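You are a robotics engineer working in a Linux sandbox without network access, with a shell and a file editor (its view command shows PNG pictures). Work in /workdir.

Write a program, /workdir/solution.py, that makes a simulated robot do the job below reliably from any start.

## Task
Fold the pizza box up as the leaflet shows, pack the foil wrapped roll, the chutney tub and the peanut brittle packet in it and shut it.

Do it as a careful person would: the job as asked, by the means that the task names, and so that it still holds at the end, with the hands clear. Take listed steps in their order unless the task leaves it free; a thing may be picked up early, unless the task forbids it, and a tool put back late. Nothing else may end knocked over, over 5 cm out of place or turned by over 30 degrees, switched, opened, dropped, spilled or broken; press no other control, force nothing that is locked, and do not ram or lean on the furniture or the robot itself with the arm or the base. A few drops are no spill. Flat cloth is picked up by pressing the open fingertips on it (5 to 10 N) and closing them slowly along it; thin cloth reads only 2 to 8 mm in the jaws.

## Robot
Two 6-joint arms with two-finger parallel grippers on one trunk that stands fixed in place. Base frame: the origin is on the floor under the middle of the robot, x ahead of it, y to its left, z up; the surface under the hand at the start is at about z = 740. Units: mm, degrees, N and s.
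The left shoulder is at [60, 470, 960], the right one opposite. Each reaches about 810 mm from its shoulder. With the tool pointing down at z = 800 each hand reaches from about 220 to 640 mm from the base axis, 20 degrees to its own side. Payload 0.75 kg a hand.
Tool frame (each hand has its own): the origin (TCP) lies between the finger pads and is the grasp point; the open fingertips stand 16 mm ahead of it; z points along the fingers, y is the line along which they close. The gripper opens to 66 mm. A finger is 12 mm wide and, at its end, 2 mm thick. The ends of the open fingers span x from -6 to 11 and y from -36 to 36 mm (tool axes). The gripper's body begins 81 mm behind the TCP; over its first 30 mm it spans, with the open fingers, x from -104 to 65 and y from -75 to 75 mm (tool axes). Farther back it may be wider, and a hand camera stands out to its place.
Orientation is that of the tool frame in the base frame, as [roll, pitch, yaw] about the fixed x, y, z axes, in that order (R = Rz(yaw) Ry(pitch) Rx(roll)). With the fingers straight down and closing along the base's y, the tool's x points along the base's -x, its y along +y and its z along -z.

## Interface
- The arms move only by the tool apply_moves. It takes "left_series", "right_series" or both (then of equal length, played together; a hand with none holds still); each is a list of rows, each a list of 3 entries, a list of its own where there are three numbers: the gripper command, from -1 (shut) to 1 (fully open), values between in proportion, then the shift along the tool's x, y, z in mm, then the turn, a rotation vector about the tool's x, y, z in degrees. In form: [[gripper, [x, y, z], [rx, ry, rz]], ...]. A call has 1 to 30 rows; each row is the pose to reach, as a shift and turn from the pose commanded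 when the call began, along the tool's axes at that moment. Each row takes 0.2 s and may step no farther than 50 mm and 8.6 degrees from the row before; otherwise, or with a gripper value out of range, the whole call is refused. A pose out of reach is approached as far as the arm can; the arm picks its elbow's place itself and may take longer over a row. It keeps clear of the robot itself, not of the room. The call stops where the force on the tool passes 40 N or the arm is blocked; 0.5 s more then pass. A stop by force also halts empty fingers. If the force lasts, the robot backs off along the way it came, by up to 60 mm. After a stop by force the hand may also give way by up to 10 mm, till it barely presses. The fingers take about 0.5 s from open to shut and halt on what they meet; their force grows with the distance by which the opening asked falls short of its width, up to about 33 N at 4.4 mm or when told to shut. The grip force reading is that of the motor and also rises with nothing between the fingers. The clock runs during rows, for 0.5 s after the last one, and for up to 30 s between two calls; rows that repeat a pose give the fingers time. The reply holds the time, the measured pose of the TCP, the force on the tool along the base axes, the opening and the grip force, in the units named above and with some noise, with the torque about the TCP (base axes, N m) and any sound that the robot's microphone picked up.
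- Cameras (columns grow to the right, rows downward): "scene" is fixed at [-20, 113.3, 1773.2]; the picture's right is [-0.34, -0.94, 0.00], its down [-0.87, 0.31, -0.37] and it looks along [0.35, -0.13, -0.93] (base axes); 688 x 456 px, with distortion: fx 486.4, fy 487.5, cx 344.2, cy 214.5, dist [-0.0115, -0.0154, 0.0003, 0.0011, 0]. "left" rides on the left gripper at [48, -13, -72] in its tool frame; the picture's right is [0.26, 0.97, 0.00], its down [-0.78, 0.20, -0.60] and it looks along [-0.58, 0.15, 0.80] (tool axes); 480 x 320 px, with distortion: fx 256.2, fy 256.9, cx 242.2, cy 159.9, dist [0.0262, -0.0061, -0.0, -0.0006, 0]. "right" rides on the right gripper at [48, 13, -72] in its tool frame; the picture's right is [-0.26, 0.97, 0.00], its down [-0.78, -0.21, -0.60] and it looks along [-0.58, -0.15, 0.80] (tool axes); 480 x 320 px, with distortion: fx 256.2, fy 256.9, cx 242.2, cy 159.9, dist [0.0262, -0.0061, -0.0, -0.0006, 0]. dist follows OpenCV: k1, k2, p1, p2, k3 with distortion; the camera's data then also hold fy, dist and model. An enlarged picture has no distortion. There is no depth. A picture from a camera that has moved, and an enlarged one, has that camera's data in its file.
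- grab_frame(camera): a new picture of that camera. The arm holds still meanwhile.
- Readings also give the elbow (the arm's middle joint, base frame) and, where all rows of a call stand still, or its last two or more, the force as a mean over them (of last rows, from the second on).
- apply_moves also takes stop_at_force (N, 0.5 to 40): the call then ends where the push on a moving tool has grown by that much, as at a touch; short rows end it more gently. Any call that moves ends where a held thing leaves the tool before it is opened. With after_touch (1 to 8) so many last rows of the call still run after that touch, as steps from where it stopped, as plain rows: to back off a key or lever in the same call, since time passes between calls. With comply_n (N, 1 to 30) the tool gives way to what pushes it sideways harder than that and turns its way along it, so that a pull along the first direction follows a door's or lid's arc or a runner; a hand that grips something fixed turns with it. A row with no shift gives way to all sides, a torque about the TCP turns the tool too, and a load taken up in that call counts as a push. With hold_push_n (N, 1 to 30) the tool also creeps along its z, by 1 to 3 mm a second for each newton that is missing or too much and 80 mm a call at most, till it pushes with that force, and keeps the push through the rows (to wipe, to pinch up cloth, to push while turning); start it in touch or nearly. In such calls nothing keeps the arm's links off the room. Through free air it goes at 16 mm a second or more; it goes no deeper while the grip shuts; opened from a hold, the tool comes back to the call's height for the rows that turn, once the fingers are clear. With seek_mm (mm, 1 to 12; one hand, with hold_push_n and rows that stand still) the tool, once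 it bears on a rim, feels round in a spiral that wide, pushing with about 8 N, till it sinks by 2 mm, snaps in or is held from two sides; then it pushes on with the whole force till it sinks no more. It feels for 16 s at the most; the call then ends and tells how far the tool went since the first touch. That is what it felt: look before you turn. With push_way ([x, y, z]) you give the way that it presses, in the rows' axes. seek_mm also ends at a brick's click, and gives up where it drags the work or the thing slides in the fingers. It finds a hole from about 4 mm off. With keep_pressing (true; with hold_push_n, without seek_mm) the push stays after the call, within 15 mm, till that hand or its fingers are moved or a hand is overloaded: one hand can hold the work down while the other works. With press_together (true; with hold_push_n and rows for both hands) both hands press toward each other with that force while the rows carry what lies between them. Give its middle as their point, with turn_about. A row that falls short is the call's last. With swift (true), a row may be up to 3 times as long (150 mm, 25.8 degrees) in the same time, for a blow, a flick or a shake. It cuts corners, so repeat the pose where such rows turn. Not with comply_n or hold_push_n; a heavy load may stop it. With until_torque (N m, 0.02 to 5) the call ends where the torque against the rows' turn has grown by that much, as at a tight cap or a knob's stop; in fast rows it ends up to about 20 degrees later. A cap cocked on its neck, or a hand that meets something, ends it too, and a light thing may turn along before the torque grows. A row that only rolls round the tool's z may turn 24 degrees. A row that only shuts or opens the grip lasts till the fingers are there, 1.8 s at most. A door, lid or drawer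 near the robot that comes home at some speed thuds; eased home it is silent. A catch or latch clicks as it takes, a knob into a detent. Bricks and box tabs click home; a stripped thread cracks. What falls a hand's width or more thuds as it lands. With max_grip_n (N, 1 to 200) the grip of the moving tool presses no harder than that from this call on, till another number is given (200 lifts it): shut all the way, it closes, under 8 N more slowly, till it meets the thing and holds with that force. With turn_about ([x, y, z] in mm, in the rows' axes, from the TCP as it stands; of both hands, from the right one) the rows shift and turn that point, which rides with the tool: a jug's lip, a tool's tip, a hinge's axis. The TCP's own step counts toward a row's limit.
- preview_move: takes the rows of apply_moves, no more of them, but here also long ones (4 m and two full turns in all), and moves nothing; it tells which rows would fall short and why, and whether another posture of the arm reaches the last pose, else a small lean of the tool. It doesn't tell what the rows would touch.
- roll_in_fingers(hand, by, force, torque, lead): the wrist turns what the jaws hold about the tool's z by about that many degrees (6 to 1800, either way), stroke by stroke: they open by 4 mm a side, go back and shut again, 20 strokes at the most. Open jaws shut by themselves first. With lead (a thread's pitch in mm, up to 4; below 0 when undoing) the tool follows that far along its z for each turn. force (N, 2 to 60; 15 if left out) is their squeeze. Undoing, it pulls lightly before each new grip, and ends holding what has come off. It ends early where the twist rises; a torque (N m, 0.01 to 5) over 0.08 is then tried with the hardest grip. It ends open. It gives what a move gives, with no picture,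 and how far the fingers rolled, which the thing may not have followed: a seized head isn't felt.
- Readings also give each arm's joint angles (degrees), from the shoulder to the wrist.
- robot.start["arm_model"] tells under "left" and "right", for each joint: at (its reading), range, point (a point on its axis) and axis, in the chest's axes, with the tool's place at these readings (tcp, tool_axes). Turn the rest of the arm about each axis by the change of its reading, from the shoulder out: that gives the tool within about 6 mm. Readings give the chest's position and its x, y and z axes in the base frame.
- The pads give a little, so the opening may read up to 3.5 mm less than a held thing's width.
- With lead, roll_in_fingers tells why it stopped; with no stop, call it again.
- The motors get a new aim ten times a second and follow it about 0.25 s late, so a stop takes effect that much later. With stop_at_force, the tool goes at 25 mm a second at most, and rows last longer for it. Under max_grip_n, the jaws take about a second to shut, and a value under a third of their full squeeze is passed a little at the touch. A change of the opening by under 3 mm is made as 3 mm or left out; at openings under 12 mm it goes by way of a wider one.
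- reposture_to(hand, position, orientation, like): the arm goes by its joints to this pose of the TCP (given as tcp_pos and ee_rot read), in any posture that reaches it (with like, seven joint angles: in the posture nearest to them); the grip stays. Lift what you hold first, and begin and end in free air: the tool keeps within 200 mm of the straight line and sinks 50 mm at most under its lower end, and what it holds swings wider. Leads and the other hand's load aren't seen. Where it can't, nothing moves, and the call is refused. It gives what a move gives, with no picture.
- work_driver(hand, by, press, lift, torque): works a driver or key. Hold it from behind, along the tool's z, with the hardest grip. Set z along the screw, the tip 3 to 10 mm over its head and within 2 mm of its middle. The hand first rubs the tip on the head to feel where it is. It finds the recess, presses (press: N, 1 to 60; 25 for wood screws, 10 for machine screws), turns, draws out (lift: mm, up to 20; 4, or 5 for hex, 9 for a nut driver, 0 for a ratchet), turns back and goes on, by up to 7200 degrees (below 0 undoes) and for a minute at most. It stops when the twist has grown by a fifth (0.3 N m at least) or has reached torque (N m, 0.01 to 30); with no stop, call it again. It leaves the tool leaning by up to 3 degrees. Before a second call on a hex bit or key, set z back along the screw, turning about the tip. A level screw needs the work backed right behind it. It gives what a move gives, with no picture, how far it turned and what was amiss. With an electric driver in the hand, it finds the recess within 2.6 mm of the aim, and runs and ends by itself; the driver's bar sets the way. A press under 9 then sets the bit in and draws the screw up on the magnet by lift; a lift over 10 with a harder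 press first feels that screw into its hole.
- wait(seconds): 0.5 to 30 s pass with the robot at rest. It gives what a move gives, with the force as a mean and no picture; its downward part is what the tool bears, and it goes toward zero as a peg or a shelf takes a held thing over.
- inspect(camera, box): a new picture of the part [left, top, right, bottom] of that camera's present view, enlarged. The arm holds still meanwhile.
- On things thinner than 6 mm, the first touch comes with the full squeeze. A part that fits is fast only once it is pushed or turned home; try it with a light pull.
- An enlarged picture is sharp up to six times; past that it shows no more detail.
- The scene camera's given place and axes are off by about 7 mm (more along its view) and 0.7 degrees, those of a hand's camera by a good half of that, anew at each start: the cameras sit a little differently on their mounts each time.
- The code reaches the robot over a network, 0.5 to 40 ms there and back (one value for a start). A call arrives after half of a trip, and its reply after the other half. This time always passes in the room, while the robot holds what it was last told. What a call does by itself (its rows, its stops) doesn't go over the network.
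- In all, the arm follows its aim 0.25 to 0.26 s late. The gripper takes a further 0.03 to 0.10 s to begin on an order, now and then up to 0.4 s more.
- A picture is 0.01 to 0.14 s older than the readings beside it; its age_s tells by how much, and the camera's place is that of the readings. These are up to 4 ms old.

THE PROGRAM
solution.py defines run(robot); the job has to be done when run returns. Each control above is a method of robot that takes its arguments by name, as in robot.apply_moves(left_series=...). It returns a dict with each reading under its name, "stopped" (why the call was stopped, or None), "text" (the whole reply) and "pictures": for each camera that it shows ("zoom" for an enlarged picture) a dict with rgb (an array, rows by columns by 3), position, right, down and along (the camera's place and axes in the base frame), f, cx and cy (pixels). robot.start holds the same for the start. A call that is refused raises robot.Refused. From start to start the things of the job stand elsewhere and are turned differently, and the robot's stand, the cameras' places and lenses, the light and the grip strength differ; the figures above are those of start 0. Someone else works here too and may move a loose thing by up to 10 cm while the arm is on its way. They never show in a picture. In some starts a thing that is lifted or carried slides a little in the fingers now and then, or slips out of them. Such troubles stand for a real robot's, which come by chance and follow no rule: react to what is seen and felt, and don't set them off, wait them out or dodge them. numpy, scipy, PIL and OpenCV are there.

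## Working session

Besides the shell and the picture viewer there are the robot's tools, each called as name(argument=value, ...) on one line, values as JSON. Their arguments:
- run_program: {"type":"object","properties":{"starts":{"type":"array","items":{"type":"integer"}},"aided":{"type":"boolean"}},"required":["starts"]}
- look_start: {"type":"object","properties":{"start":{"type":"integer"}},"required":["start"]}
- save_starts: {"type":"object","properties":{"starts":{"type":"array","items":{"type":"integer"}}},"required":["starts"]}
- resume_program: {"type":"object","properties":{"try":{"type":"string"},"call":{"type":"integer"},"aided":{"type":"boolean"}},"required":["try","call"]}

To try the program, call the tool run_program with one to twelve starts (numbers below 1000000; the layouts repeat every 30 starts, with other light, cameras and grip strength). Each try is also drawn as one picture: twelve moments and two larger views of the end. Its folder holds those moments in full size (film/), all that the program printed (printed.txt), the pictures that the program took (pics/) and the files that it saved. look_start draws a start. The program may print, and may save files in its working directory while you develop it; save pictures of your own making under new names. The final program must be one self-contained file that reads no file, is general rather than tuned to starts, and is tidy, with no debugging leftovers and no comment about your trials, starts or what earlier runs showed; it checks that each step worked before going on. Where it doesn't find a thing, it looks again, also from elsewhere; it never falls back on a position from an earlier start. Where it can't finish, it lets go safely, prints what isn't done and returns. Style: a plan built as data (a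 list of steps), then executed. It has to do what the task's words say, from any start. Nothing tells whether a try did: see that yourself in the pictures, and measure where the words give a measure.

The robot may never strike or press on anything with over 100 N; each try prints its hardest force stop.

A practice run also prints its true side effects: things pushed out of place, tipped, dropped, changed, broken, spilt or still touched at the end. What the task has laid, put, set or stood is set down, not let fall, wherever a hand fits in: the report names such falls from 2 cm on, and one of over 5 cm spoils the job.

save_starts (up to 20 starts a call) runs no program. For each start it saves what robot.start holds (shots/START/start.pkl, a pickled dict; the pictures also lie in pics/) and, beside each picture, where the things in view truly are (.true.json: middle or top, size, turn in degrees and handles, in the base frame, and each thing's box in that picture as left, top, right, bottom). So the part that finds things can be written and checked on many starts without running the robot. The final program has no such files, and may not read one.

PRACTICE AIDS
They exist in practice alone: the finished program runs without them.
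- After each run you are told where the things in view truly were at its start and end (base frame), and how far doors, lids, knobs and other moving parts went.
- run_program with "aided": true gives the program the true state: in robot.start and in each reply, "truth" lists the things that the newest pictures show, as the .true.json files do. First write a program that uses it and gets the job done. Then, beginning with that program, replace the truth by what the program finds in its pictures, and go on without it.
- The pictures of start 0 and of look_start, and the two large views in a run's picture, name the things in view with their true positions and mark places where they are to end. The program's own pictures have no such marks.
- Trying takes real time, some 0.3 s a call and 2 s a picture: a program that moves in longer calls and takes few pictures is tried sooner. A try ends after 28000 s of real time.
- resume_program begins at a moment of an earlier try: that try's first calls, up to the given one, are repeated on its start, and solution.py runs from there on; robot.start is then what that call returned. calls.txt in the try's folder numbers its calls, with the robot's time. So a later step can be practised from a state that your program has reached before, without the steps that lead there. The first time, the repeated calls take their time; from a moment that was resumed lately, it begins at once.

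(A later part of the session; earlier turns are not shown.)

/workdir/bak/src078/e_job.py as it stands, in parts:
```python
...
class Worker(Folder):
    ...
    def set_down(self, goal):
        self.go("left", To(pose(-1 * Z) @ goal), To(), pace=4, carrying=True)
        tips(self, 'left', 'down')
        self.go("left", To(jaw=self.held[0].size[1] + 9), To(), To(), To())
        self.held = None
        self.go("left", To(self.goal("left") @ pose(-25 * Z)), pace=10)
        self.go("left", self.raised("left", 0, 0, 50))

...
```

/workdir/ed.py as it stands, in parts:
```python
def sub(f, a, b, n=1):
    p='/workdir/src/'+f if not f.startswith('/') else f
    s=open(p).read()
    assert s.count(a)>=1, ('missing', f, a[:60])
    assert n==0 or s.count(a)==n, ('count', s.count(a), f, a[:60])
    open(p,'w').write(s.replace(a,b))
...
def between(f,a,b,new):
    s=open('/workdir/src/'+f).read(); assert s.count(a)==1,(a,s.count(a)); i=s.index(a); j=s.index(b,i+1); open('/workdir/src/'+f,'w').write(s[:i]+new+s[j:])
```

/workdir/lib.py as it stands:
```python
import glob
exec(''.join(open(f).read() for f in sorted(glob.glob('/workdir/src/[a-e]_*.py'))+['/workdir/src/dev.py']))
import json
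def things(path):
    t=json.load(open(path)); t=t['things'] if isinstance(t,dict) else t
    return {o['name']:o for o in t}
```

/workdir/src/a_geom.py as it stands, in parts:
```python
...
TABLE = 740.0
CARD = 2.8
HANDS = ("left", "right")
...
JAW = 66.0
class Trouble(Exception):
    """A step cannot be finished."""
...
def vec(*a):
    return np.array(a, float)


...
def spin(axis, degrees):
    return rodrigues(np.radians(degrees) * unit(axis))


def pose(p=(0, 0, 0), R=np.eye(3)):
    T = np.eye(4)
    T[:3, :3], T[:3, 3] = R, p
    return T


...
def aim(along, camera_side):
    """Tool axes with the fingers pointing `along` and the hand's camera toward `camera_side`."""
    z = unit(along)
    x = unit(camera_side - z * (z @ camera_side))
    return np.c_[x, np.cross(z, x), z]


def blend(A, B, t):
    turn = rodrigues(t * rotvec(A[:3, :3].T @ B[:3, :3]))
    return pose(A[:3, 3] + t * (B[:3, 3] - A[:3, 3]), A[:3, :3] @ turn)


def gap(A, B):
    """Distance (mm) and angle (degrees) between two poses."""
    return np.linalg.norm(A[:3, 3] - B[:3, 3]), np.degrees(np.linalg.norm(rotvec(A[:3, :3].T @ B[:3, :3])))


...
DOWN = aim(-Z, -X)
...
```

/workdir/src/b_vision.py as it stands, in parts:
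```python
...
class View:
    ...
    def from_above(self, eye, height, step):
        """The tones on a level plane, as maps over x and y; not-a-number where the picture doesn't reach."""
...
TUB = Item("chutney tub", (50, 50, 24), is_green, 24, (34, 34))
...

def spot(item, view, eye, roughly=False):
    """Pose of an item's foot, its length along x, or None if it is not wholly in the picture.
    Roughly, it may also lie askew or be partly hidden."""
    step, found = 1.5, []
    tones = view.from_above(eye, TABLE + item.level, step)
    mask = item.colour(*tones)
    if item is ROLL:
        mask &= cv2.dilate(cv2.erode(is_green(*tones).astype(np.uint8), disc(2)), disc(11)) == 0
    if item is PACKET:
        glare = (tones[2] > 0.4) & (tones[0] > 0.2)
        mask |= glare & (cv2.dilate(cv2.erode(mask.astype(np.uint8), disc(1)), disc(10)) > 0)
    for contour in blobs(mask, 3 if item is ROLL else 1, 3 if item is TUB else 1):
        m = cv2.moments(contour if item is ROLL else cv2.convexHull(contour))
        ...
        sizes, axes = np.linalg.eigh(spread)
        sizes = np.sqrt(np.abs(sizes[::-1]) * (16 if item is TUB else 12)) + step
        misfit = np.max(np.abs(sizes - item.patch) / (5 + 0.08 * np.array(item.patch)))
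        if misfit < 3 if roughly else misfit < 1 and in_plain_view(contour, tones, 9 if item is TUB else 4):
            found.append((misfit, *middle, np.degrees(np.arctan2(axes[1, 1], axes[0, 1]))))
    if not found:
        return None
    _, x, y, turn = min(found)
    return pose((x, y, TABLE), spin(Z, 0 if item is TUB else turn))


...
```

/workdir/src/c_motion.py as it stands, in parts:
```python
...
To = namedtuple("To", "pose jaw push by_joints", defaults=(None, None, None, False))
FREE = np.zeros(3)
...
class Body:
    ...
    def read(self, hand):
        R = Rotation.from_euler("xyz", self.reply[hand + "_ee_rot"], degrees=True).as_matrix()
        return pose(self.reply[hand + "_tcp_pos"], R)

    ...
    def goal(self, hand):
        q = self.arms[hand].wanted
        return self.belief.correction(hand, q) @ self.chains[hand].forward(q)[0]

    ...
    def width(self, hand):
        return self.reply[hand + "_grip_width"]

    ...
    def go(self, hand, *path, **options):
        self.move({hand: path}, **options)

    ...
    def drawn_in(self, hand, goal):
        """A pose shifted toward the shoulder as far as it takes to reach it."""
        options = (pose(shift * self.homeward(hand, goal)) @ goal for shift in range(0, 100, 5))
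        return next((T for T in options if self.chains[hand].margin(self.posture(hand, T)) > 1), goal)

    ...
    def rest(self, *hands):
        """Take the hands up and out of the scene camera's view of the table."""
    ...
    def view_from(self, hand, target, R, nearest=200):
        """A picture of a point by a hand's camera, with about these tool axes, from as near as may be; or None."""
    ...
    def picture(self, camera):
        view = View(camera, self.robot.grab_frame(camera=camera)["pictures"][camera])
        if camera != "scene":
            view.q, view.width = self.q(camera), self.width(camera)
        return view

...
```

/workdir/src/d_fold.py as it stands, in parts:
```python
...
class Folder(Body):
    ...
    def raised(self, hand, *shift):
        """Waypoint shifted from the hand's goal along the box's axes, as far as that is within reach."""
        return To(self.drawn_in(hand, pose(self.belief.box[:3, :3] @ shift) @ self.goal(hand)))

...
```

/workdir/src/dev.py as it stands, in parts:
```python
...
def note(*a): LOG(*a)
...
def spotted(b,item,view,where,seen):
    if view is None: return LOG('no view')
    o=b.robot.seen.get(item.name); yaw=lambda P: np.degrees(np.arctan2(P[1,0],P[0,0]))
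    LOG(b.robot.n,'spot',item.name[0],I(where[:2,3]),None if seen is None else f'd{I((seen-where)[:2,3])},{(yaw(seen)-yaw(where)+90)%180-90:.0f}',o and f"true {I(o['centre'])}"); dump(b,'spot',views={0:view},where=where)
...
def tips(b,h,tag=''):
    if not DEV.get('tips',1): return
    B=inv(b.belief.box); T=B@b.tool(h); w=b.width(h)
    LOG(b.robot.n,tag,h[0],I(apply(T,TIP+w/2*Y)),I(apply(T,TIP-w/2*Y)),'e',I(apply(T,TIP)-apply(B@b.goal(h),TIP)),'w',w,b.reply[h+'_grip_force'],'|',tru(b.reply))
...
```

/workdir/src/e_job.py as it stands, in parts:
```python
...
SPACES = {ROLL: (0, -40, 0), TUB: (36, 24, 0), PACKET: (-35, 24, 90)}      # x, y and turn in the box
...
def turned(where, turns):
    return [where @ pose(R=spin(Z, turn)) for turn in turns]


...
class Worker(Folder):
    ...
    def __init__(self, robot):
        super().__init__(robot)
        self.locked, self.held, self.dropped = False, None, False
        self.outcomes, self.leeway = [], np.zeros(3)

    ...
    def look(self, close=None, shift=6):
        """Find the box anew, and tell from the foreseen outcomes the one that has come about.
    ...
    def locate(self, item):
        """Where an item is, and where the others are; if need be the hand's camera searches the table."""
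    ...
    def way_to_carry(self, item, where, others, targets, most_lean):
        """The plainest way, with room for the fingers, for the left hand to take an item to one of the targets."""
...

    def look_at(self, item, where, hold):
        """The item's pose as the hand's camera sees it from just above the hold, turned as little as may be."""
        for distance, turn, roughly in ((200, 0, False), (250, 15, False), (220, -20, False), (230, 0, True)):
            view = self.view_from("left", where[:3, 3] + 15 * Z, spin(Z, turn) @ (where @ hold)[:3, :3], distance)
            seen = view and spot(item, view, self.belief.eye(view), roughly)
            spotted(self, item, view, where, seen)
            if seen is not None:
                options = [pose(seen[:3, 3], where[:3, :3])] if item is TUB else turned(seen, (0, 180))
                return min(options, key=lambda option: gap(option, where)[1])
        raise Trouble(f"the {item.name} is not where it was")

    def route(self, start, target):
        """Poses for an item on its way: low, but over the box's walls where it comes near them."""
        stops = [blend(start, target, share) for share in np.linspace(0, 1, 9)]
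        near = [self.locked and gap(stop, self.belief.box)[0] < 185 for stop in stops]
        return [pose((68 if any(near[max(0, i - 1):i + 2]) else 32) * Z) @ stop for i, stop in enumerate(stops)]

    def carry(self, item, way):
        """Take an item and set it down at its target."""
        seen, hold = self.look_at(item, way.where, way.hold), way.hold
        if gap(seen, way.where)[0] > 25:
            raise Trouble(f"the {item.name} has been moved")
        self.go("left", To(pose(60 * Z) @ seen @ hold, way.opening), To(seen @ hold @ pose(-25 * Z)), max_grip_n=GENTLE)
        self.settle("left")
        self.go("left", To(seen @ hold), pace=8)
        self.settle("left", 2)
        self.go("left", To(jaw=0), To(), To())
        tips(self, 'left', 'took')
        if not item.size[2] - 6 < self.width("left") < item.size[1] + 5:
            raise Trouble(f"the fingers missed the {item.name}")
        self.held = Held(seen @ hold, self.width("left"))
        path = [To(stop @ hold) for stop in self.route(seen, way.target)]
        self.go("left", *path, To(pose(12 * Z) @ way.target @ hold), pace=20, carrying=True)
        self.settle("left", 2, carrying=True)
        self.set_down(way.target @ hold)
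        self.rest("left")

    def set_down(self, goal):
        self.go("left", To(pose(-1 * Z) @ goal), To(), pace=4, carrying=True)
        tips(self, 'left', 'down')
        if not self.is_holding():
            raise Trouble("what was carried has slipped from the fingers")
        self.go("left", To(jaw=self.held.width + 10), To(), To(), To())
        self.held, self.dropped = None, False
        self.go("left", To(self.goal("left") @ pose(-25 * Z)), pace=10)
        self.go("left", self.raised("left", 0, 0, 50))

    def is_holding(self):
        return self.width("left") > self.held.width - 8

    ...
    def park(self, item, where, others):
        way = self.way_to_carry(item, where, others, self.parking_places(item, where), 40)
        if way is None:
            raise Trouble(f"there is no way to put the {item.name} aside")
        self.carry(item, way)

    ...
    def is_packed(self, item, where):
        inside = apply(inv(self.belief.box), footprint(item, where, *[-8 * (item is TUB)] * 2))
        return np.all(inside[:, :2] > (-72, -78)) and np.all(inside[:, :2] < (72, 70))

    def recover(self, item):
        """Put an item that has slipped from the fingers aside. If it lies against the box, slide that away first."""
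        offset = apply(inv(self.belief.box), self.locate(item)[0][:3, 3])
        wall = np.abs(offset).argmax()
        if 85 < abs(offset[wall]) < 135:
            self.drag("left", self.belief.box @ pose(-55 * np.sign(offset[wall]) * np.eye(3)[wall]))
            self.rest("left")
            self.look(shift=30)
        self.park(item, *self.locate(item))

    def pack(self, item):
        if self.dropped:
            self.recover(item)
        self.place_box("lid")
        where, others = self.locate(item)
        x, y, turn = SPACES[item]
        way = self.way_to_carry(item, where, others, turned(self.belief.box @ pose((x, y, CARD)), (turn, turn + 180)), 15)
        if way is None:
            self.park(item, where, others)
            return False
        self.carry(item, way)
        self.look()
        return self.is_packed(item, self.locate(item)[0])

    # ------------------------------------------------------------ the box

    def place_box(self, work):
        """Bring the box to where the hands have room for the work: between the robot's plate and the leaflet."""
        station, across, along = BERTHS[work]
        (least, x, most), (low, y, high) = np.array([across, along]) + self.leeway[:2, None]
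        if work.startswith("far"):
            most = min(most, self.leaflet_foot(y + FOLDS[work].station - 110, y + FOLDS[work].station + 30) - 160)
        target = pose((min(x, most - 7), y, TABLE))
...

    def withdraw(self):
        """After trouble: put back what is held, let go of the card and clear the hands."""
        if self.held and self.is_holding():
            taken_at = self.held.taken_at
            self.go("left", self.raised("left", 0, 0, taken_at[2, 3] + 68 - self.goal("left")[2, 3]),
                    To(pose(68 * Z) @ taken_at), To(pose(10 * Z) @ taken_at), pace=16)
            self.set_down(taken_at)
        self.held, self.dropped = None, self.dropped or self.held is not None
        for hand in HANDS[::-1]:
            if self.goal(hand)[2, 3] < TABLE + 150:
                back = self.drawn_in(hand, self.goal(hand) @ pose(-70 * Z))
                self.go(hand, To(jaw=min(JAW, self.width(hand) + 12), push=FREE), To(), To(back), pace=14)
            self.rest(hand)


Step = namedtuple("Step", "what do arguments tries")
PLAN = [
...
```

```bash
cd /workdir && cat src/d_fold.py
```

```text
# ---------------------------------------------------------------- folding

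def polar(angle, radius=1.0):
    """Point on a panel folded by this angle, in its crease's frame."""
    return vec(0, radius * np.cos(np.radians(angle)), radius * np.sin(np.radians(angle)))


def leaning(hand, lean, camera_out=True):
    """Tool axes in the box frame: jaws across the box, the hand leaning to its own side."""
    side = SIDE[hand] * Y
    return aim(-Z - side * np.tan(np.radians(lean)), side if camera_out else -side)


# Starting a flat panel: where along its crease, its depth, the side of the hand's camera, how far behind the crease
# the pinning fingertip stands, the hand's lean, its least tilt, and the angle at which a finger gets under the edge.
Edge = namedtuple("Edge", "hand station length camera stance lean tilt enough")
EDGES = {
    "near side": Edge("right", 0, 50.5, -Y, 9, 0, 18, 10),
    "far side": Edge("right", -50, 50.5, -Y, 9, 0, 18, 10),
    "inner": Edge("left", 0, 47.7, -X, 2, -25, 38, 14),
    "near wing": Edge("right", -240, 42.6, -Y, 9, 0, 18, 11),
    "far wing": Edge("right", -240, 42.6, -Y, 9, 0, 18, 11),
    "flap": Edge("right", 0, 43, -X, 9, 0, 18, 12),
}
# Folding it over: how the left hand pins the box (spot, lean, opening), where and with which tool axes the right one
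# pushes, to what angle and how hard, and the angle to which the card then springs back.
Fold = namedtuple("Fold", "pin station axes end force rest")
FOLDS = {
    "near side": Fold(((15, 45), 45, 60), -15, leaning("right", 35), 146, 16, 83),
    "far side": Fold(((-15, 45), 45, 60), -15, leaning("right", 35), 146, 16, 83),
    "near wing": Fold(((15, -190), 40, 44), -252, leaning("right", 35), 158, 8, 89),
    "far wing": Fold(((-15, -190), 40, 44), -252, leaning("right", 35), 158, 8, 89),
    "flap": Fold(((0, -185), 40, 44), 0, spin(X, 30) @ DOWN, 104, 4, 60),
}
LEVEL = -2.4      # tilt of the jaws at which the outer fingertip is just off the table


class Folder(Body):
    """Strokes of the fingers on the box, at the pose and the crease angles that it is believed to have."""

    def crease(self, name, station):
        """Frame at a point of a crease: x along it, y out to the unfolded panel's edge, z the way the panel rises."""
        parent, point, axis, _ = PANELS[name]
        local = pose(vec(*point, CARD / 2) + station * np.abs(axis), np.c_[axis, np.cross(Z, axis), Z])
        return self.belief.box @ panel_poses(self.belief.angles)[parent] @ local

    def raised(self, hand, *shift):
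        """Waypoint shifted from the hand's goal along the box's axes, as far as that is within reach."""
        return To(self.drawn_in(hand, pose(self.belief.box[:3, :3] @ shift) @ self.goal(hand)))

    def pin(self, hand, spot, lean, opening=60.0, force=24.0):
        """Press the box onto the table with both fingertips."""
        R, B = leaning(hand, lean, lean > 42), self.belief.box
        self.reach(hand, To(B @ finger(R, vec(*spot, 14)), opening))
        self.go(hand, To(B @ finger(R, vec(*spot, 6))), To(push=-force * Z), pace=6)
        tips(self, hand, 'pin')

    def unpin(self, hand):
        self.go(hand, To(push=FREE), self.raised(hand, 0, 0, 10), pace=8)
        self.go(hand, self.raised(hand, 0, 0, 80))

    def drag(self, hand, target):
        """Slide the box over the table under the fingertips. It follows their turn only while it slides, so they
        go in small circles on the way."""
        B = self.belief.box
        self.pin(hand, (np.clip(305 - B[0, 3], 0, 45), 0), 20, JAW, 16)
        held, (far, turn) = inv(B) @ self.goal(hand), gap(B, target)
        there = apply(target @ inv(B) @ self.tool(hand), TIP)
        circles = round(max(0, turn / 7 - far / 150))
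        way = [pose(spin(Z, 360 * circles * t) @ X * min(18, 72 * circles * min(t, 1 - t))) @ blend(B, target, t) @ held
               for t in np.linspace(0, 1, 12 * circles + 2)]
        wiping = dict(pace=10, hold_push_n=7, push_way=(-self.goal(hand)[2, :3]).tolist())
        self.go(hand, *[To()] * 4, *map(To, way), To(), **wiping)
        for _ in range(5):
            tips(self, hand, 'dragged')
            miss = (there - apply(self.tool(hand), TIP)) * (1, 1, 0)
            if np.linalg.norm(miss) < 3:
                break
            self.go(hand, To(pose(miss) @ self.goal(hand)), To(), **wiping)
        self.arms[hand].rough = True
        self.unpin(hand)
        self.belief.put(target)

    def slide_by_front(self, hand, target):
        """Take the box by its finished front wall and slide it to a pose."""
        B, grip = self.belief.box, finger(DOWN, vec(0, 83.2, 30))
        self.reach(hand, To(B @ grip, 34), 20)
        self.settle(hand)
        self.go(hand, To(jaw=0), To(), To())
        self.go(hand, To(target @ grip), To(), pace=12)
        self.go(hand, To(jaw=34), To(), To(), To(target @ pose(60 * Z) @ grip))
        self.belief.put(target)

    def lift_edge(self, name):
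        """Pin the card behind a crease with one fingertip, grip the flat panel's edge with the other and tilt the
        hand, so that the edge stays raised."""
        hand, station, length, camera, stance, lean, least, _ = EDGES[name]
        rest, F = max(0.0, self.belief.angles[name]), self.crease(name, station)
        side, outward = np.sign(F[:3, 0] @ camera), F[:3, 1]
        R = spin(Y, -side * lean) @ aim(-Z, side * X)

        def at(tilt, jaw, height=0.0):
            return F @ finger(spin(X, tilt) @ R, vec(0, -stance, height + CARD / 2), jaw, -np.sign(R[1, 1]))

        def span(tilt):
            rise = np.sin(np.radians(rest - LEVEL)) + stance / length * np.sin(np.radians(tilt - LEVEL))
            return length * np.sqrt(1 - rise ** 2) + stance * np.cos(np.radians(tilt))

        def slant():
            across = self.tool(hand)[:3, 1]
            return np.degrees(np.arcsin(across[2] * np.sign(across @ outward)))

        def stage(tilt, squeeze=7.0):
            jaw = span(tilt) + slack
            return To(at(tilt, jaw), min(jaw - squeeze, JAW))

        level, slack, snug = LEVEL, 0.0, span(LEVEL)
        wide = min(JAW, snug + 7)
        self.reach(hand, To(at(level, wide, 8), wide))
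        self.settle(hand)
        self.go(hand, To(at(level, wide)), To(push=-7 * Z), pace=6)
        self.go(hand, To(at(level, snug), snug), To(), To(push=-22 * Z - 3 * outward), pace=6)
        for _ in range(3):
            if abs(slant() - LEVEL) < 0.35:
                break
            level -= slant() - LEVEL
            self.go(hand, To(at(level, snug)))
        self.go(hand, stage(level, 10), To(), To())
        tips(self, hand, f'grip {snug:.1f}')
        slack = np.clip(self.width(hand) - snug, -5, 2)
        top = max(least, np.interp(rest, (0, 5, 12), (18, 27, 36)))
        self.go(hand, stage(top / 2), stage(top), *[To()] * 5, pace=8)
        tips(self, hand, f'{top:.0f} {span(top) + slack:.1f}')
        self.go(hand, stage(top / 2), stage(top / 2, -5), To(push=FREE), pace=10)
        self.go(hand, self.raised(hand, 0, 0, 10), self.raised(hand, 0, 0, 75))

    def press_over(self, hand, name):
        """Fold a raised panel past upright with one finger and let the crease set."""
        (_, station, R, end, force, _), length = FOLDS[name], EDGES[name].length
        F = self.crease(name, station)
        R = spin(X, -4) @ F[:3, :3].T @ self.belief.box[:3, :3] @ R
        outer, start = np.sign(R[1, 1]), self.belief.angles[name]
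        lowest, face = 0.5 + 5 * abs(R[2, 0]), min(90, np.degrees(np.arctan2(-R[2, 2], -R[1, 2])))

        def at(angle, out=0.0, up=0.0):
            edge, jaw = polar(angle, length), np.interp(angle, (50, 90), (JAW, 36))
            tip = polar(angle, length - 11)
            if angle < face:
                tip = edge - polar(face, np.clip((edge[2] - lowest) / polar(face)[2], 0, 11))
            tip += polar(angle - 90, CARD / 2) + out * Y + polar(face, up)
            push = np.interp(angle, (40, 70), (-7, 0)) * Y
            push += polar(angle + 90, np.interp(angle, (40, end - 20, end), (0, min(5, force), force)))
            return To(F @ finger(R, tip, jaw, outer), jaw, F[:3, :3] @ push * (out == 0))

        self.reach(hand, at(start, 7, 50))
        self.go(hand, at(start, 7, 8))
        self.settle(hand)
        self.go(hand, at(start, 7), at(start), To(), pace=4)
        tips(self, hand, 'start')
        self.go(hand, *[at(angle) for angle in np.arange(end, start, -6)[::-1]], pace=8)
        self.dwell()
        tips(self, hand, 'over')
        free = min(80, FOLDS[name].rest)
        self.go(hand, *[at(angle) for angle in np.linspace(end, free, 5)], at(free, 6, 45), pace=14)

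    def fold_ear(self, hand, s):
        """The outer finger turns an ear in, low down; the inner one takes over and the jaws pinch it to its wall."""
        e, B, R = SIDE[hand], self.belief.box, leaning(hand, 25)
        root = apply(panel_poses(self.belief.angles)[SIDES[s] + " side"], (s * 94, e * 83.2, CARD / 2))

        def at(outer, inner, out, up=0.0):
            return To(B @ finger(R, root + vec(-s * (outer + inner) / 2, e * out, up)), inner - outer)

        self.reach(hand, at(-15, 35, 33))
        self.go(hand, at(10, 60, 34), at(25, 75, 26), at(31, 78, 12), at(29, 78, -6), at(19, 34, -6), pace=7)
        self.go(hand, at(18, 33, 12), at(-22, 33, 12), pace=4)
        tips(self, hand, 'swap')
        self.go(hand, at(-23, 38, -8), at(-22, 35, -28), at(-3, 25, -30), pace=7)
        self.dwell()
        tips(self, hand, 'pinch')
        self.go(hand, at(-20, 44, -25), at(-20, 44, 8), at(-20, 44, 8, 60), pace=14)

    def across_front(self, outer, tilt, jaw=JAW, push=FREE):
        """Waypoint with the jaws across the front wall: the outer fingertip at this y and z, the hand leaning out."""
        B = self.belief.box
        return To(B @ finger(spin(X, -tilt) @ DOWN, vec(25, *outer), jaw, 1), jaw, B[:3, :3] @ push)

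    def on_front(self, angle, radius, jaw=JAW, force=0.0):
        point = vec(0, 86.5, CARD / 2) + polar(angle, radius) + polar(angle - 90, CARD / 2)
        return self.across_front(point[1:], 45, jaw, polar(angle + 90, force))

    def loosen_front(self, hand):
        """Lift the front wall by the raised edge of its inner wall, so that it stays off the table."""
        def at(y, z):
            return self.across_front((y, z), 30)

        def bent(front, inner):
            return at(*apply(panel_poses(dict(front=front, top=10, inner=inner))["inner"], (0, 184, 0))[1:])

        self.reach(hand, at(202, 14))
        self.settle(hand)
        self.go(hand, at(202, 5), at(181, 5), at(178, 20), bent(15, 30), bent(30, 42), bent(42, 46), pace=6)
        self.dwell()
        tips(self, hand, 'lifted')
        self.go(hand, bent(25, 35), bent(10, 22), at(205, 35), pace=10)

    def curl_inner(self, hand):
        """Fold the inner wall far over the front wall, which the other hand holds down."""
        B, R = self.belief.box, leaning(hand, 40)

        def at(y, z, push=FREE):
            return To(B @ finger(R, vec(0, y, z)), JAW, B[:3, :3] @ push)

        def bent(angle):
            off = CARD / 2 + 4.5 * abs(polar(angle - 140)[2])
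            point = vec(0, 144.2, 2.8) + polar(angle, 38) + polar(angle - 90, off)
            return at(*point[1:], polar(angle + 90, np.interp(angle, (30, 150), (1, 4))))

        self.reach(hand, at(206, 15))
        self.settle(hand)
        self.go(hand, at(206, 6), at(186, 6), pace=6)
        tips(self, hand, 'under')
        self.go(hand, *map(bent, range(26, 157, 10)), pace=6)
        self.dwell()
        tips(self, hand, 'curl')
        self.go(hand, *map(bent, (130, 105, 80)), at(175, 60), pace=10)

    def raise_front(self, hand):
        """Wedge a finger under the front wall and stand it up against the ears."""
        at = self.across_front
        self.reach(hand, at((158, 12), 45))
        self.settle(hand)
        self.go(hand, at((158, 3), 45), at((156, 2), 45, push=-4 * Z), at((132, 2), 45, push=-4 * Z), pace=5)
        tips(self, hand, 'under')
        self.go(hand, *[self.on_front(angle, 40, force=4) for angle in (20, 45, 65, 92)], pace=6)
        self.dwell(4)
        tips(self, hand, 'up')
        self.go(hand, self.on_front(65, 42), self.on_front(35, 48), pace=10)
        self.go(hand, self.raised(hand, 0, 40, 50))

    def hold_sides(self, hand):
        """Lay the fingers on the back ears and press: that stands both side walls upright and pins the box."""
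        R, B = leaning(hand, 55, False), self.belief.box
        self.reach(hand, To(B @ finger(R, vec(0, -60, 62)), JAW))
        self.settle(hand)
        self.go(hand, To(B @ finger(R, vec(0, -60, 45))), To(push=-12 * Z), pace=5)
        self.go(hand, To(jaw=58), To(jaw=52), To(jaw=46), To(push=-20 * Z), pace=5)
        tips(self, hand, 'hold')

    def roll_front(self, hand):
        """One finger holds the front wall upright; the other turns the inner wall down over the ears."""
        def spanning(top, inner, height, down):
            outer = vec(0, 87.9, height)
            across = outer - apply(panel_poses(dict(front=90, top=top, inner=inner))["inner"], (0, 181, 0))
            tilt = np.degrees(np.arctan2(-across[2], across[1]))
            return self.across_front(outer[1:], tilt, np.linalg.norm(across), vec(0, -3, -down))

        start = self.on_front(35, 48)
        self.reach(hand, start._replace(pose=pose((0, 40, 50)) @ start.pose), 200)
        self.go(hand, start, pace=15)
        self.go(hand, self.on_front(55, 47), self.on_front(72, 43, force=2), self.on_front(90, 38, force=3),
                self.on_front(90, 38, jaw=48, force=3), pace=5)
        tips(self, hand, 'up')
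        for stage in ((3, 85, 36, 0), (5, 102, 33, 1), (8, 120, 29, 3), (12, 138, 24, 5), (25, 140, 20, 6)):
            self.go(hand, spanning(*stage), pace=5)
            tips(self, hand, stage)
        self.go(hand, self.across_front((87.9, 18), 0, 12, -6 * Z), To(self.across_front((87.9, 18), 0, 9).pose, 0),
                To(), To())
        self.dwell(4)
        tips(self, hand, 'shut')

    def bear_on_rim(self, hand, goal, most):
        """Press down harder step by step until the force passes `most`, then lift the fingers.
        Tells whether they have stayed on the rim."""
        for force in range(18, 40, 5):
            self.go(hand, To(goal, push=-force * Z), *[To()] * 5, pace=4)
            tips(self, hand, force)
            slipped = apply(self.tool(hand), TIP)[2] < TABLE + 46
            if slipped or np.linalg.norm(self.reply[hand + "_contact_force"]) > most:
                break
        self.dwell(4)
        tips(self, hand, 'pressed')
        self.go(hand, To(push=FREE), self.raised(hand, 0, 0, 16), pace=8)
        return not slipped

    def ease_grip(self, hand, play):
        """Keep the shut jaws snug on what they hold, but without squeezing it. The gripper leaves out small changes;
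        if it ignores the force limit, it is opened by `play` mm instead."""
        self.go(hand, To(), To(), To(), max_grip_n=3)
        if self.reply[hand + "_grip_force"] > 10:
            self.go(hand, To(jaw=self.width(hand) + play), To(), To(), To(), max_grip_n=200)
        tips(self, hand, 'eased')

    def press_rim(self, hand):
        """Press the rim of the double wall, which the other hand spans. Tells whether both tabs have clicked."""
        B, R = self.belief.box, aim(vec(0.45, 0.2, -1), -Y)

        def at(y, z, force=0.0):
            return To(B @ finger(R, vec(-55, y, z)), 0, -force * Z)

        self.go(hand, To(B @ finger(R, vec(-60, 10, 110)), 0, FREE, True), at(83, 80), at(83, 66))
        self.heard = ""
        for y, play in ((83.5, 2.0), (85.5, 2.5), (82.0, 2.2), (85.0, 1.8)):
            self.go(hand, at(y, 66), pace=6)
            self.settle(hand)
            self.go(hand, at(y, 57), at(y, 56, 10), pace=4)
            tips(self, hand, 'touch')
            self.ease_grip(OTHER[hand], play)
            self.bear_on_rim(hand, at(y, 54).pose, 32)
            if self.heard.count("click") >= 2:
                break
            self.go(OTHER[hand], To(jaw=0), To(), To(), max_grip_n=200)
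        self.go(hand, self.raised(hand, 0, -90, 25))
        return self.heard.count("click") >= 2

    def seat_rim(self, hand):
        """Press the finished front wall's rim down with a fingertip over each tab."""
        def at(z):
            return self.belief.box @ finger(leaning(hand, -14), vec(0, 83.5, z))

        self.reach(hand, To(at(66), JAW))
        self.settle(hand)
        self.go(hand, To(at(57)), To(at(56), push=-10 * Z), pace=4)
        seated = self.bear_on_rim(hand, at(54), 27)
        self.go(hand, self.raised(hand, 0, 0, 50))
        return seated

    def hold_rim(self, hand):
        """Lay the fingers on the front wall's rim and press."""
        R, B = leaning(hand, 55, False), self.belief.box
        self.reach(hand, To(B @ finger(R, vec(0, 76, 66)), 56))
        self.settle(hand)
        self.go(hand, To(B @ finger(R, vec(0, 76, 56))), To(push=-20 * Z), pace=5)
        tips(self, hand, 'rim')

    def lift_lid(self, hand):
        """Take the flat lid by a wing and swing it up with the back wall, so that it stays off the table."""
        B, grip = self.belief.box, finger(leaning(hand, 40, False), vec(-77, -222, 27))

        def at(angle):
            return To(B @ panel_poses(dict(back=angle))["lid"] @ grip)

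        self.reach(hand, To(B @ grip @ pose(-55 * Z), 26))
        self.go(hand, at(0))
        self.settle(hand)
        self.go(hand, To(jaw=0), To(), To())
        tips(self, hand, 'wing')
        self.go(hand, *[at(angle) for angle in np.linspace(0, 60, 7)], pace=12)
        self.dwell()
        tips(self, hand, 'up')
        self.go(hand, at(45), at(30), To(jaw=26), To(), To(), pace=12)
        self.go(hand, To(self.goal(hand) @ pose(-55 * Z)))

    def on_lid(self, hand, back, lid, station=-283.0, off=3.0):
        """Waypoint with both fingertips on the outside of the lid."""
        B, T = self.belief.box, panel_poses(dict(back=back, lid=lid))["lid"]
        R = leaning(hand, np.interp(back + lid, (20, 60), (50, 60)), False)
        return To(B @ finger(R, apply(T, (0, station, -off))), 50)

    def push_lid(self, hand, stages):
        """Get behind the open lid and push it through these stages of back wall angle, lid angle and station."""
        back, lid = self.belief.angles["back"], self.belief.angles["lid"]
        self.reach(hand, self.on_lid(hand, back, lid, -355, 0 if back + lid < 40 else 40))
        self.go(hand, self.on_lid(hand, back, lid, -335, 22), self.on_lid(hand, back, lid, off=22), pace=12)
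        self.go(hand, *[self.on_lid(hand, *stage) for stage in stages if stage[0] + stage[1] > back + lid + 10], pace=10)
        tips(self, hand, 'pushed')

    def tucking(self, lid, flap, down=28.0, above=0.0):
        """Waypoint with one fingertip on the lid and the other on its flap."""
        B, poses = self.belief.box, panel_poses(dict(back=90, lid=lid, flap=flap))
        front = apply(poses["flap"], (0, -300 - down, 0))
        across = front - apply(poses["lid"], (0, -270, 0))
        R, jaw = spin(X, np.degrees(np.arctan2(across[2], across[1]))) @ DOWN, np.linalg.norm(across)
        return To(B @ finger(R, front + above * Z, jaw, 1), jaw)

    def tuck_flap(self):
        """The left hand takes the lowered lid over and tucks its flap in while the right one backs the box."""
        B, flap, R = self.belief.box, self.belief.angles["flap"], leaning("right", 50, False)
        self.go("left", self.tucking(64, flap, above=40)._replace(by_joints=True), self.tucking(64, flap, above=8),
                max_grip_n=20)
        self.go("left", self.tucking(68, flap), pace=6)
        tips(self, 'left', 'take')
        self.go("right", self.raised("right", 0, -90, 10), To(B @ finger(R, vec(0, -115, 44)), 50))
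        self.go("right", To(B @ finger(R, vec(0, -91, 44))), pace=6)
        self.go("left", self.tucking(70, 75), self.tucking(71, 92), pace=5)
        for flap in (120, 132, 142):
            for stage in ((72, flap), (76, flap - 3, 26), (80, flap - 10, 22)):
                self.go("left", self.tucking(*stage), pace=5)
                tips(self, 'left', stage)
            if self.miss("left")[2] < 5:
                break
        else:
            raise Trouble("the flap catches on the front wall")
        self.go("left", To(B @ finger(DOWN, vec(0, 35, 76), 50, -1), 50), To(B @ finger(DOWN, vec(0, 35, 56), 50, -1)),
                To(push=-8 * Z), pace=5)
        self.dwell()
        tips(self, 'left', 'press')
        self.go("right", self.raised("right", 0, -60, 20))
        self.unpin("left")
```

```bash
cd /workdir && cat src/dev.py; cat sl.sh lg.sh; ls runs | tail -30
```

```text
# ---- dev helpers
import pickle, os
np.set_printoptions(precision=1,suppress=True,linewidth=200)
TN={'right side':'near side','left side':'far side','front wall':'front','wall top':'top','inner wall':'inner','back wall':'back','lid':'lid','right front ear':'near front ear','left front ear':'far front ear','right back ear':'near back ear','left back ear':'far back ear','left lid wing':'far wing','right lid wing':'near wing','lid flap':'flap'}
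def short(n): return ''.join(w[0] for w in n.split()) if ' ' in n else n
def truth(r):
    t=r.get('truth'); t=t['things'] if isinstance(t,dict) else t
    return {o['name']:o for o in t or []}
LASTA={}; DEV={}
def tru(r):
    T=truth(r); s=''
    if 'pizza box' in T: b=T['pizza box']; s=f"{I(b['centre'])} {(b['yaw'])%360-180:.0f} t{b['tilt']} "
    if s==LASTA.get('box'): s=''
    else: LASTA['box']=s
    for k,v in TN.items():
        if 'pizza box '+k in T and abs(T['pizza box '+k]['now']-LASTA.get(v,0))>1.5: LASTA[v]=T['pizza box '+k]['now']; s+=f"{short(v)}={LASTA[v]:.0f} "
    return s
def LOG(*a):
    with open('log.txt','a') as f: print(*a,file=f)
class Rec:
    def __init__(s,robot): s.robot=robot; s.start=robot.start; s.Refused=robot.Refused; s.calls=[]; s.n=0; s.time=0; s.seen={}
    def __getattr__(s,name):
        def f(**kw):
            r=getattr(s.robot,name)(**kw); s.n+=1; s.time=r.get('time_s') or s.time
            if r.get('truth'): s.seen=truth(r)
            s.calls.append((name,kw,{k:v for k,v in r.items() if k!='pictures'}))
            if r.get('stopped'): LOG('STOP',s.n,r['stopped'][:110])
            extra=[l for l in r['text'].split('\n') if not l.startswith(('left_','right_','chest','time_s','taken','left joints','right joints')) and 'times; it has' not in l and not l.startswith('stop')]
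            if extra: LOG('TEXT',s.n,extra)
            return r
        return f
def est(b):
    x=b.belief.x[Belief.BOX]; return f"est {x[:3]} {np.degrees(x[5]):.1f} "+' '.join(f"{short(k)}={v:.0f}~{b.belief.doubt(k):.0f}" for k,v in b.belief.angles.items() if abs(v)>1)
def overlay(belief,view,k=1):
    im=cv2.resize(view.rgb[...,::-1],None,fx=k,fy=k,interpolation=cv2.INTER_CUBIC); M=inv(belief.eye(view))@belief.box
    for (n,v),T in zip(PANELS.items(),panel_poses(belief.angles).values()):
        for poly in [v[3]]+(SLOTS if n=='floor' else []):
            poly=np.array(poly); P=np.vstack([np.linspace(a,b,12) for a,b in zip(poly,np.roll(poly,-1,0))])
            Q=apply(M@T,np.c_[P,np.full(len(P),CARD)]); ok=(Q[:,2]>10)&(np.linalg.norm(Q[:,:2],axis=1)<1.5*Q[:,2]); uv=(view.pixels(Q)+.5)*k-.5
            for i in range(0,len(P)-1):
                if ok[i] and ok[i+1]: cv2.line(im,tuple((uv[i]*16).astype(int).tolist()),tuple((uv[i+1]*16).astype(int).tolist()),(0,255,0),1,cv2.LINE_AA,4)
    return im
def pack_(o):
    if type(o).__name__ in KL: return ('@',type(o).__name__,pack_({k:v for k,v in o.__dict__.items() if k not in('robot','smooth','tones','tint','outline')}))
    if isinstance(o,dict): return {k:pack_(v) for k,v in o.items() if k!='pictures'}
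    return o
def unpack_(o):
    if isinstance(o,tuple) and len(o)==3 and isinstance(o[0],str) and o[0]=='@': c=globals()[o[1]]; x=c.__new__(c); x.__dict__.update(unpack_(o[2])); return review(x) if o[1]=='View' else x
    if isinstance(o,dict): return {k:unpack_(v) for k,v in o.items()}
    return o
KL=('Body','Folder','Worker','Packer','Arm','Chain','Belief','View')
def save(b,name):
    pickle.dump((pack_(b),b.robot.n),open(name+'.pkl','wb')); LOG('saved',name,'at call',b.robot.n)
def load(robot,path,cls=None):
    d,n=pickle.load(open('/workdir/runs/'+path+'.pkl','rb')); b=unpack_(d); b.robot=robot; robot.n=n
    if cls: b.__class__=cls
    b.outcomes=[]; b.dropped=DEV.get('dropped',getattr(b,'dropped',False)); b.leeway=np.zeros(3)
    for a in b.arms.values(): a.rough=getattr(a,'rough',False)
    return b
def review(v):
    pic=dict(rgb=v.rgb,f=v.f,fy=v.K[1,1],cx=v.K[0,2],cy=v.K[1,2],dist=v.dist,right=v.given[:3,0],down=v.given[:3,1],along=v.given[:3,2],position=v.given[:3,3])
    w=View(v.camera,pic); w.q,w.width=v.q,v.width; return w
class Enough(Exception): pass
def run(robot):
    r=Rec(robot); import time; t=time.time()
    try: main(r)
    except Enough: LOG('enough')
    except Exception:
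        import traceback; LOG('\n'.join(l for l in traceback.format_exc().split('\n') if l.startswith('  File') or not l.startswith(' ')))
    LOG('END sim',r.time,'real %.0f cpu %.0f'%(time.time()-t,time.process_time()))
    pickle.dump(r.calls,open('calls.pkl','wb'))
def job(robot,first=0,last=99,state=None):
    w=load(robot,state,Worker) if state else Worker(robot)
    for i,step in enumerate(PLAN):
        if first<=i<=last:
            t=attempt(w,step)
            if t: LOG('FAILED',step.what,t); print('FAILED',step.what); return w
    LOG('DONE call',robot.n); pickle.dump((pack_(w),robot.n),open(f's{last+1}.pkl','wb')); return w
def begin(b,step):
    i=PLAN.index(step); n=DEV.setdefault('try',{}); n[i]=n.get(i,0)+1
    LOG(f'== {i}.{n[i]} {step.what} (call {b.robot.n}, {b.robot.time:.0f}s)'); pickle.dump((pack_(b),b.robot.n),open(f's{i}'+(f'_{n[i]}' if n[i]>1 else '')+'.pkl','wb'))
    if n[i]>DEV.get('most',9): raise Enough
def note(*a): LOG(*a)
def troubled(b,e): LOG('TROUBLE',b.robot.n,str(e)[:150])
def verr(b):
    T=b.robot.seen; bel=b.belief; x=bel.x[bel.BOX]; s=f'{I(x[:2])},{np.degrees(x[5]):.0f}'
    if 'pizza box' in T: o=T['pizza box']; s+=f" e{I(x[:2]-o['centre'][:2])},{np.degrees(x[5])-(o['yaw']%360-180):.0f}"
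    for k,v in TN.items():
        t=T.get('pizza box '+k,{}).get('now'); a=bel.angles[v]; old=DEV.get('a'+v,(0,0))
        if abs(a-old[0])>2 or t is not None and abs(t-old[1])>2: DEV['a'+v]=(a,old[1] if t is None else t); s+=f" {short(v)}={a:.0f}"+('' if t is None else f'/{t:.0f}')
    return s
def dump(b,name,**k):
    if DEV.get('dump',1): pickle.dump(pack_(dict(k,chains=b.chains,truth=b.robot.seen,after=(b.belief.x,b.belief.P))),open(f'{name}{b.robot.n}.pkl','wb'))
def looked(b,views,before,guesses,results):
    LOG(b.robot.n,'look',' '.join('/'.join('%.0f'%(100*f) for f in r[1]) for r in results),verr(b)); dump(b,'look',views=dict(enumerate(views)),before=before,guesses=guesses)
def calibrated(b,view,before,fit):
    bel=b.belief; h=view.camera; rel=lambda: apply(inv(bel.box)@b.tool(h),TIP); p=rel(); x=bel.x; bel.x=before[0]; d=p-rel(); bel.x=x
    LOG(b.robot.n,'cal',h[0],'%.2f'%fit,I(p),'d',d); dump(b,'cal',views={0:view},before=before)
def spotted(b,item,view,where,seen):
    if view is None: return LOG('no view')
    o=b.robot.seen.get(item.name); yaw=lambda P: np.degrees(np.arctan2(P[1,0],P[0,0]))
    LOG(b.robot.n,'spot',item.name[0],I(where[:2,3]),None if seen is None else f'd{I((seen-where)[:2,3])},{(yaw(seen)-yaw(where)+90)%180-90:.0f}',o and f"true {I(o['centre'])}"); dump(b,'spot',views={0:view},where=where)
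def I(v): return ','.join(str(int(round(x))) for x in v)
def tips(b,h,tag=''):
    if not DEV.get('tips',1): return
    B=inv(b.belief.box); T=B@b.tool(h); w=b.width(h)
    LOG(b.robot.n,tag,h[0],I(apply(T,TIP+w/2*Y)),I(apply(T,TIP-w/2*Y)),'e',I(apply(T,TIP)-apply(B@b.goal(h),TIP)),'w',w,b.reply[h+'_grip_force'],'|',tru(b.reply))
def _boxpts(x0,x1,y0,y1,z0,z1,st=9):
    g=[np.linspace(a,b,max(2,int(abs(b-a)/st)+1)) for a,b in((x0,x1),(y0,y1),(z0,z1))]
    P=np.array(np.meshgrid(*g)).reshape(3,-1).T
    return P[(np.isin(P[:,0],(x0,x1)))|(np.isin(P[:,1],(y0,y1)))|(np.isin(P[:,2],(z0,z1)))]
_HB=np.vstack([_boxpts(-20,20,-78,78,-100,-72),_boxpts(20,60,-25,25,-92,-66),_boxpts(-104,-40,-22,22,-150,-100),_boxpts(-35,35,-35,35,-200,-100)])
def hand_pts(T,w):
    F=[]
    for z in np.arange(16,-73,-8):
        hx=np.interp(z,(-45,16),(27,5)); t=np.interp(z,(-45,16),(21,2.5))
        F+=[(x+2.5*(z>0),s*(w/2+y),z) for s in(1,-1) for x in(-hx,0,hx) for y in(0,t)]
    return apply(T,np.vstack([F,_HB]))
def arm_pts(b,h,q,w):
    T,pts,_=b.chains[h].forward(q); C=b.belief.correction(h,q)
    return hand_pts(C@T,w),np.linspace(pts[2],pts[4],14)
def clear_(b,st):
    (a,fa),(c,fc)=[arm_pts(b,h,*st[h]) for h in HANDS]; ta=cKDTree(a)
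    return min(ta.query(c)[0].min(),ta.query(fc)[0].min()-30,cKDTree(c).query(fa)[0].min()-30)
def watch(b,plans):
    if not DEV.get('watch',1): return
    n=max(map(len,plans.values())); worst=(99,0)
    for i in sorted(set(range(0,n,2))|{n-1}):
        st={h:(a.wanted,a.jaw) for h,a in b.arms.items()}
        st.update({h:p[min(i,len(p)-1)][:2] for h,p in plans.items()})
        if np.linalg.norm(b.chains['left'].forward(st['left'][0])[0][:3,3]-b.chains['right'].forward(st['right'][0])[0][:3,3])<330: worst=min(worst,(clear_(b,st),i))
    if worst[0]<DEV.get('clear',9): LOG('   CLEAR',b.robot.n+1,'%.0f at %d/%d'%(*worst,n))
cd /workdir; for d in $(ls -d runs/* | tail -${1:-1}); do echo $d; grep -E "^== [0-9]+\.[2-9]|TROUBLE|FAILED|DONE|enough|END|Error|File|CLEAR.* -?[0-9] at" $d/log.txt | cut -c1-170; done
cd /workdir; for d in $(ls -d runs/* | tail -${1:-1}); do echo $d; cat $d/log.txt; done
079_start5
080_start0
080_start1
080_start11
080_start18
080_start2
080_start3
080_start6
080_start7
081_start6
082_start0
083_start3
084_start0
085_start6
086_start1
086_start10
086_start13
086_start16
086_start17
086_start18
086_start2
086_start3
086_start8
086_start9
087_start1
088_start10
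089_start10
090_start10
091_start10
092_start17
```

```bash
cd /workdir && rm -rf bak/src092 && cp -r src bak/src092 && cat ed.py && python3 - <<'EOF'
from ed import *
sub(B, '''def spot(item, view, eye, roughly=False):
    """Pose of an item's foot, its length along x, or None if it is not wholly in the picture.
    Roughly, it may also lie askew or be partly hidden."""
    step, found = 1.5, []
    tones = view.from_above(eye, TABLE + item.level, step)''', '''def spot(item, view, eye, roughly=False, foot=TABLE):
    """Pose of an item's foot, its length along x, or None if it is not wholly in the picture.
    Roughly, it may also lie askew or be partly hidden."""
    step, found = 1.5, []
    tones = view.from_above(eye, foot + item.level, step)''')
sub(B, "return pose((x, y, TABLE), spin(Z, 0 if item is TUB else turn))", "return pose((x, y, foot), spin(Z, 0 if item is TUB else turn))")
sub(E, "self.locked, self.held, self.dropped = False, None, False", "self.locked, self.held, self.astray = False, None, set()")
between(E, "    def look_at(self, item, where, hold):", "    def carry(self, item, way):", '''    def look_at(self, item, where, hold):
        """The item's pose as the hand's camera sees it from just above the hold, turned as little as may be."""
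        held = (where @ hold)[:3, :3]
        steep = spin(held[:, 1], 15) @ aim(-Z, held[:, 0])
        for R, distance, roughly in ((held, 200, False), (spin(Z, 15) @ steep, 250, False), (steep, 220, True)):
            view = self.view_from("left", where[:3, 3] + 15 * Z, R, distance)
            seen = view and spot(item, view, self.belief.eye(view), roughly, where[2, 3])
            spotted(self, item, view, where, seen)
            if seen is not None:
                options = [pose(seen[:3, 3], where[:3, :3])] if item is TUB else turned(seen, (0, 180))
                return min(options, key=lambda option: gap(option, where)[1])
        raise Trouble(f"the {item.name} is not where it was")

    def perch(self, item, where):
        """The pose of an item that may have come to rest on something: where the lines of sight to it cross."""
        views = [self.view_from("left", where[:3, 3] + 30 * Z, spin(Z, turn) @ DOWN, 260) for turn in (-30, -120)]
        self.rest("left")
        lines = []
        for view in filter(None, views + [self.overview]):
            eye = self.belief.eye(view)
            seen = spot(item, view, eye, roughly=True)
            spotted(self, item, view, where, seen)
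            if seen is not None:
                slope = (seen - eye)[:2, 3] / (eye[2, 3] - TABLE - item.level)
                lines.append(np.c_[np.eye(2), slope, seen[:2, 3]])
        if len(lines) < 2:
            return where
        lines = np.vstack(lines)
        x, y, rise = np.linalg.lstsq(lines[:, :3], lines[:, 3], rcond=None)[0]
        note('perch', round(x), round(y), round(rise))
        return pose((x, y, TABLE + rise - 5), where[:3, :3]) if rise > 15 else where

    def route(self, start, target):
        """Poses for an item on its way: low, but over the box's walls where it comes near them."""
        stops = [blend(start, pose((start - target)[2, 3] * Z) @ target, share) for share in np.linspace(0, 1, 9)]
        near = [self.locked and gap(stop, self.belief.box)[0] < 185 for stop in stops]
        return [pose((68 if any(near[max(0, i - 1):i + 2]) else 32) * Z) @ stop for i, stop in enumerate(stops)]

''')
sub(E, '''        self.go("left", To(jaw=0), To(), To())
        tips(self, 'left', 'took')''', '''        self.astray.add(item)
        self.go("left", To(jaw=0), To(), To())
        tips(self, 'left', 'took')''')
sub(E, '''        self.set_down(way.target @ hold)
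        self.rest("left")''', '''        self.set_down(way.target @ hold)
        self.astray.discard(item)
        self.rest("left")''')
sub(E, "self.held, self.dropped = None, False\n        self.go", "self.held = None\n        self.go")
between(E, "    def recover(self, item):", "    # ------------------------------------------------------------ the box", '''    def pack(self, item):
        """Put an item in its space. One that is perched on something, or lies awkwardly, is first put aside."""
        self.place_box("lid")
        where, others = self.locate(item)
        if item in self.astray:
            where = self.perch(item, where)
        x, y, turn = SPACES[item]
        spaces = turned(self.belief.box @ pose((x, y, CARD)), (turn, turn + 180))
        way = where[2, 3] < TABLE + 1 and self.way_to_carry(item, where, others, spaces, 15)
        if not way:
            self.park(item, where, others)
            return False
        self.carry(item, way)
        self.look()
        if not self.is_packed(item, self.locate(item)[0]):
            self.astray.add(item)
        return item not in self.astray

''')
between(E, "    def withdraw(self):", "Step = namedtuple", '''    def put_back(self):
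        taken_at = self.held.taken_at
        self.go("left", self.raised("left", 0, 0, taken_at[2, 3] + 68 - self.goal("left")[2, 3]),
                To(pose(68 * Z) @ taken_at), To(pose(10 * Z) @ taken_at), pace=16)
        self.set_down(taken_at)

    def withdraw(self):
        """After trouble: put back what is held, let go of the card and clear the hands."""
        try:
            if self.held and self.is_holding():
                self.put_back()
        finally:
            self.held = None
            for hand in HANDS[::-1]:
                if self.goal(hand)[2, 3] < TABLE + 150:
                    back = self.drawn_in(hand, self.goal(hand) @ pose(-70 * Z))
                    self.go(hand, To(jaw=min(JAW, self.width(hand) + 12), push=FREE), To(), To(back), pace=14)
                self.rest(hand)


''')
import re
s=open('src/dev.py').read()
s=s.replace("b.dropped=DEV.get('dropped',getattr(b,'dropped',False));","b.astray=DEV.get('astray',getattr(b,'astray',set()));")
open('src/dev.py','w').write(s)
EOF
grep -n "def perch" -B3 -A3 src/e_job.py | head -20; grep -n "def carry" -A3 src/e_job.py; grep -n "Step = " -B4 src/e_job.py; grep -n "the box$" -B3 -A3 src/e_job.py
grep -E "^==|STOP|TROUBLE|spot" runs/080_start6/log.txt | tail -22; python3 - <<'EOF'
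import numpy as np,sys
sys.path.insert(0,'/workdir')
from lib import *
R=DOWN
for a in (0,15,-15):
    S=spin(R[:,1],a)@R
    print(a,(S@vec(-0.42,0,0.91)).round(2), S[:,2].round(2))
EOF
```

```text
def sub(f, a, b, n=1):
    p='/workdir/src/'+f if not f.startswith('/') else f
    s=open(p).read()
    assert s.count(a)>=1, ('missing', f, a[:60])
    assert n==0 or s.count(a)==n, ('count', s.count(a), f, a[:60])
    open(p,'w').write(s.replace(a,b))
A,B,C,D,E='a_geom.py','b_vision.py','c_motion.py','d_fold.py','e_job.py'
def between(f,a,b,new):
    s=open('/workdir/src/'+f).read(); assert s.count(a)==1,(a,s.count(a)); i=s.index(a); j=s.index(b,i+1); open('/workdir/src/'+f,'w').write(s[:i]+new+s[j:])
187-                return min(options, key=lambda option: gap(option, where)[1])
188-        raise Trouble(f"the {item.name} is not where it was")
189-
190:    def perch(self, item, where):
191-        """The pose of an item that may have come to rest on something: where the lines of sight to it cross."""
192-        views = [self.view_from("left", where[:3, 3] + 30 * Z, spin(Z, turn) @ DOWN, 260) for turn in (-30, -120)]
193-        self.rest("left")
215:    def carry(self, item, way):
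216-        """Take an item and set it down at its target."""
217-        seen, hold = self.look_at(item, way.where, way.hold), way.hold
218-        if gap(seen, way.where)[0] > 25:
501-                    self.go(hand, To(jaw=min(JAW, self.width(hand) + 12), push=FREE), To(), To(back), pace=14)
502-                self.rest(hand)
503-
504-
505:Step = namedtuple("Step", "what do arguments tries")
18-}
19-PARKED = 182.0      # items beyond this y are out of the way
20-GENTLE = 5          # N of grip on the food
21:SPACES = {ROLL: (0, -40, 0), TUB: (36, 24, 0), PACKET: (-35, 24, 90)}      # x, y and turn in the box
22-SEARCH = (400, 130), (400, 330), (270, 250), (530, 230), (280, 40), (520, 20), (400, -90)
23-TRAY = {"near side": 89.5, "far side": 89.5, "front": 89.5, "top": 90, "inner": 90,
24-        "near front ear": 90, "far front ear": 90}
--
306-            self.astray.add(item)
307-        return item not in self.astray
308-
309:    # ------------------------------------------------------------ the box
310-
311-    def place_box(self, work):
312-        """Bring the box to where the hands have room for the work: between the robot's plate and the leaflet."""
== 14.1 fold the inner wall down into its slots (call 418, 935s)
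== 15.1 slide the box on (call 470, 1041s)
475 spot f 535,198 d3,3,0 true 537,203,752
== 16.1 fold the near wing in (call 508, 1098s)
== 17.1 fold the far wing in (call 559, 1215s)
== 18.1 fold the flap in (call 610, 1331s)
== 19.1 fold the back wall up (call 664, 1448s)
== 20.1 pack the foil wrapped roll (call 704, 1548s)
709 spot f 533,203 None true 535,207,752
712 spot f 533,203 d2,5,0 true 535,207,752
STOP 717 stopped in row 18 (left hand): the held thing left the tool; the commanded pose is now the measured one
TROUBLE 717 stopped in row 18 (left hand): the held thing left the tool
== 20.2 pack the foil wrapped roll (call 721, 1584s)
TROUBLE 754 the foil wrapped roll is not in sight
== 20.3 pack the foil wrapped roll (call 755, 1625s)
TROUBLE 775 the foil wrapped roll is not in sight
== 20.4 pack the foil wrapped roll (call 776, 1647s)
TROUBLE 796 the foil wrapped roll is not in sight
== 20.5 pack the foil wrapped roll (call 797, 1669s)
TROUBLE 817 the foil wrapped roll is not in sight
== 20.6 pack the foil wrapped roll (call 818, 1691s)
TROUBLE 838 the foil wrapped roll is not in sight
0 [ 0.4  0.  -0.9] [ 0.  0. -1.]
15 [ 0.2  0.  -1. ] [-0.3  0.  -1. ]
-15 [ 0.6  0.  -0.8] [ 0.3  0.  -1. ]
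```

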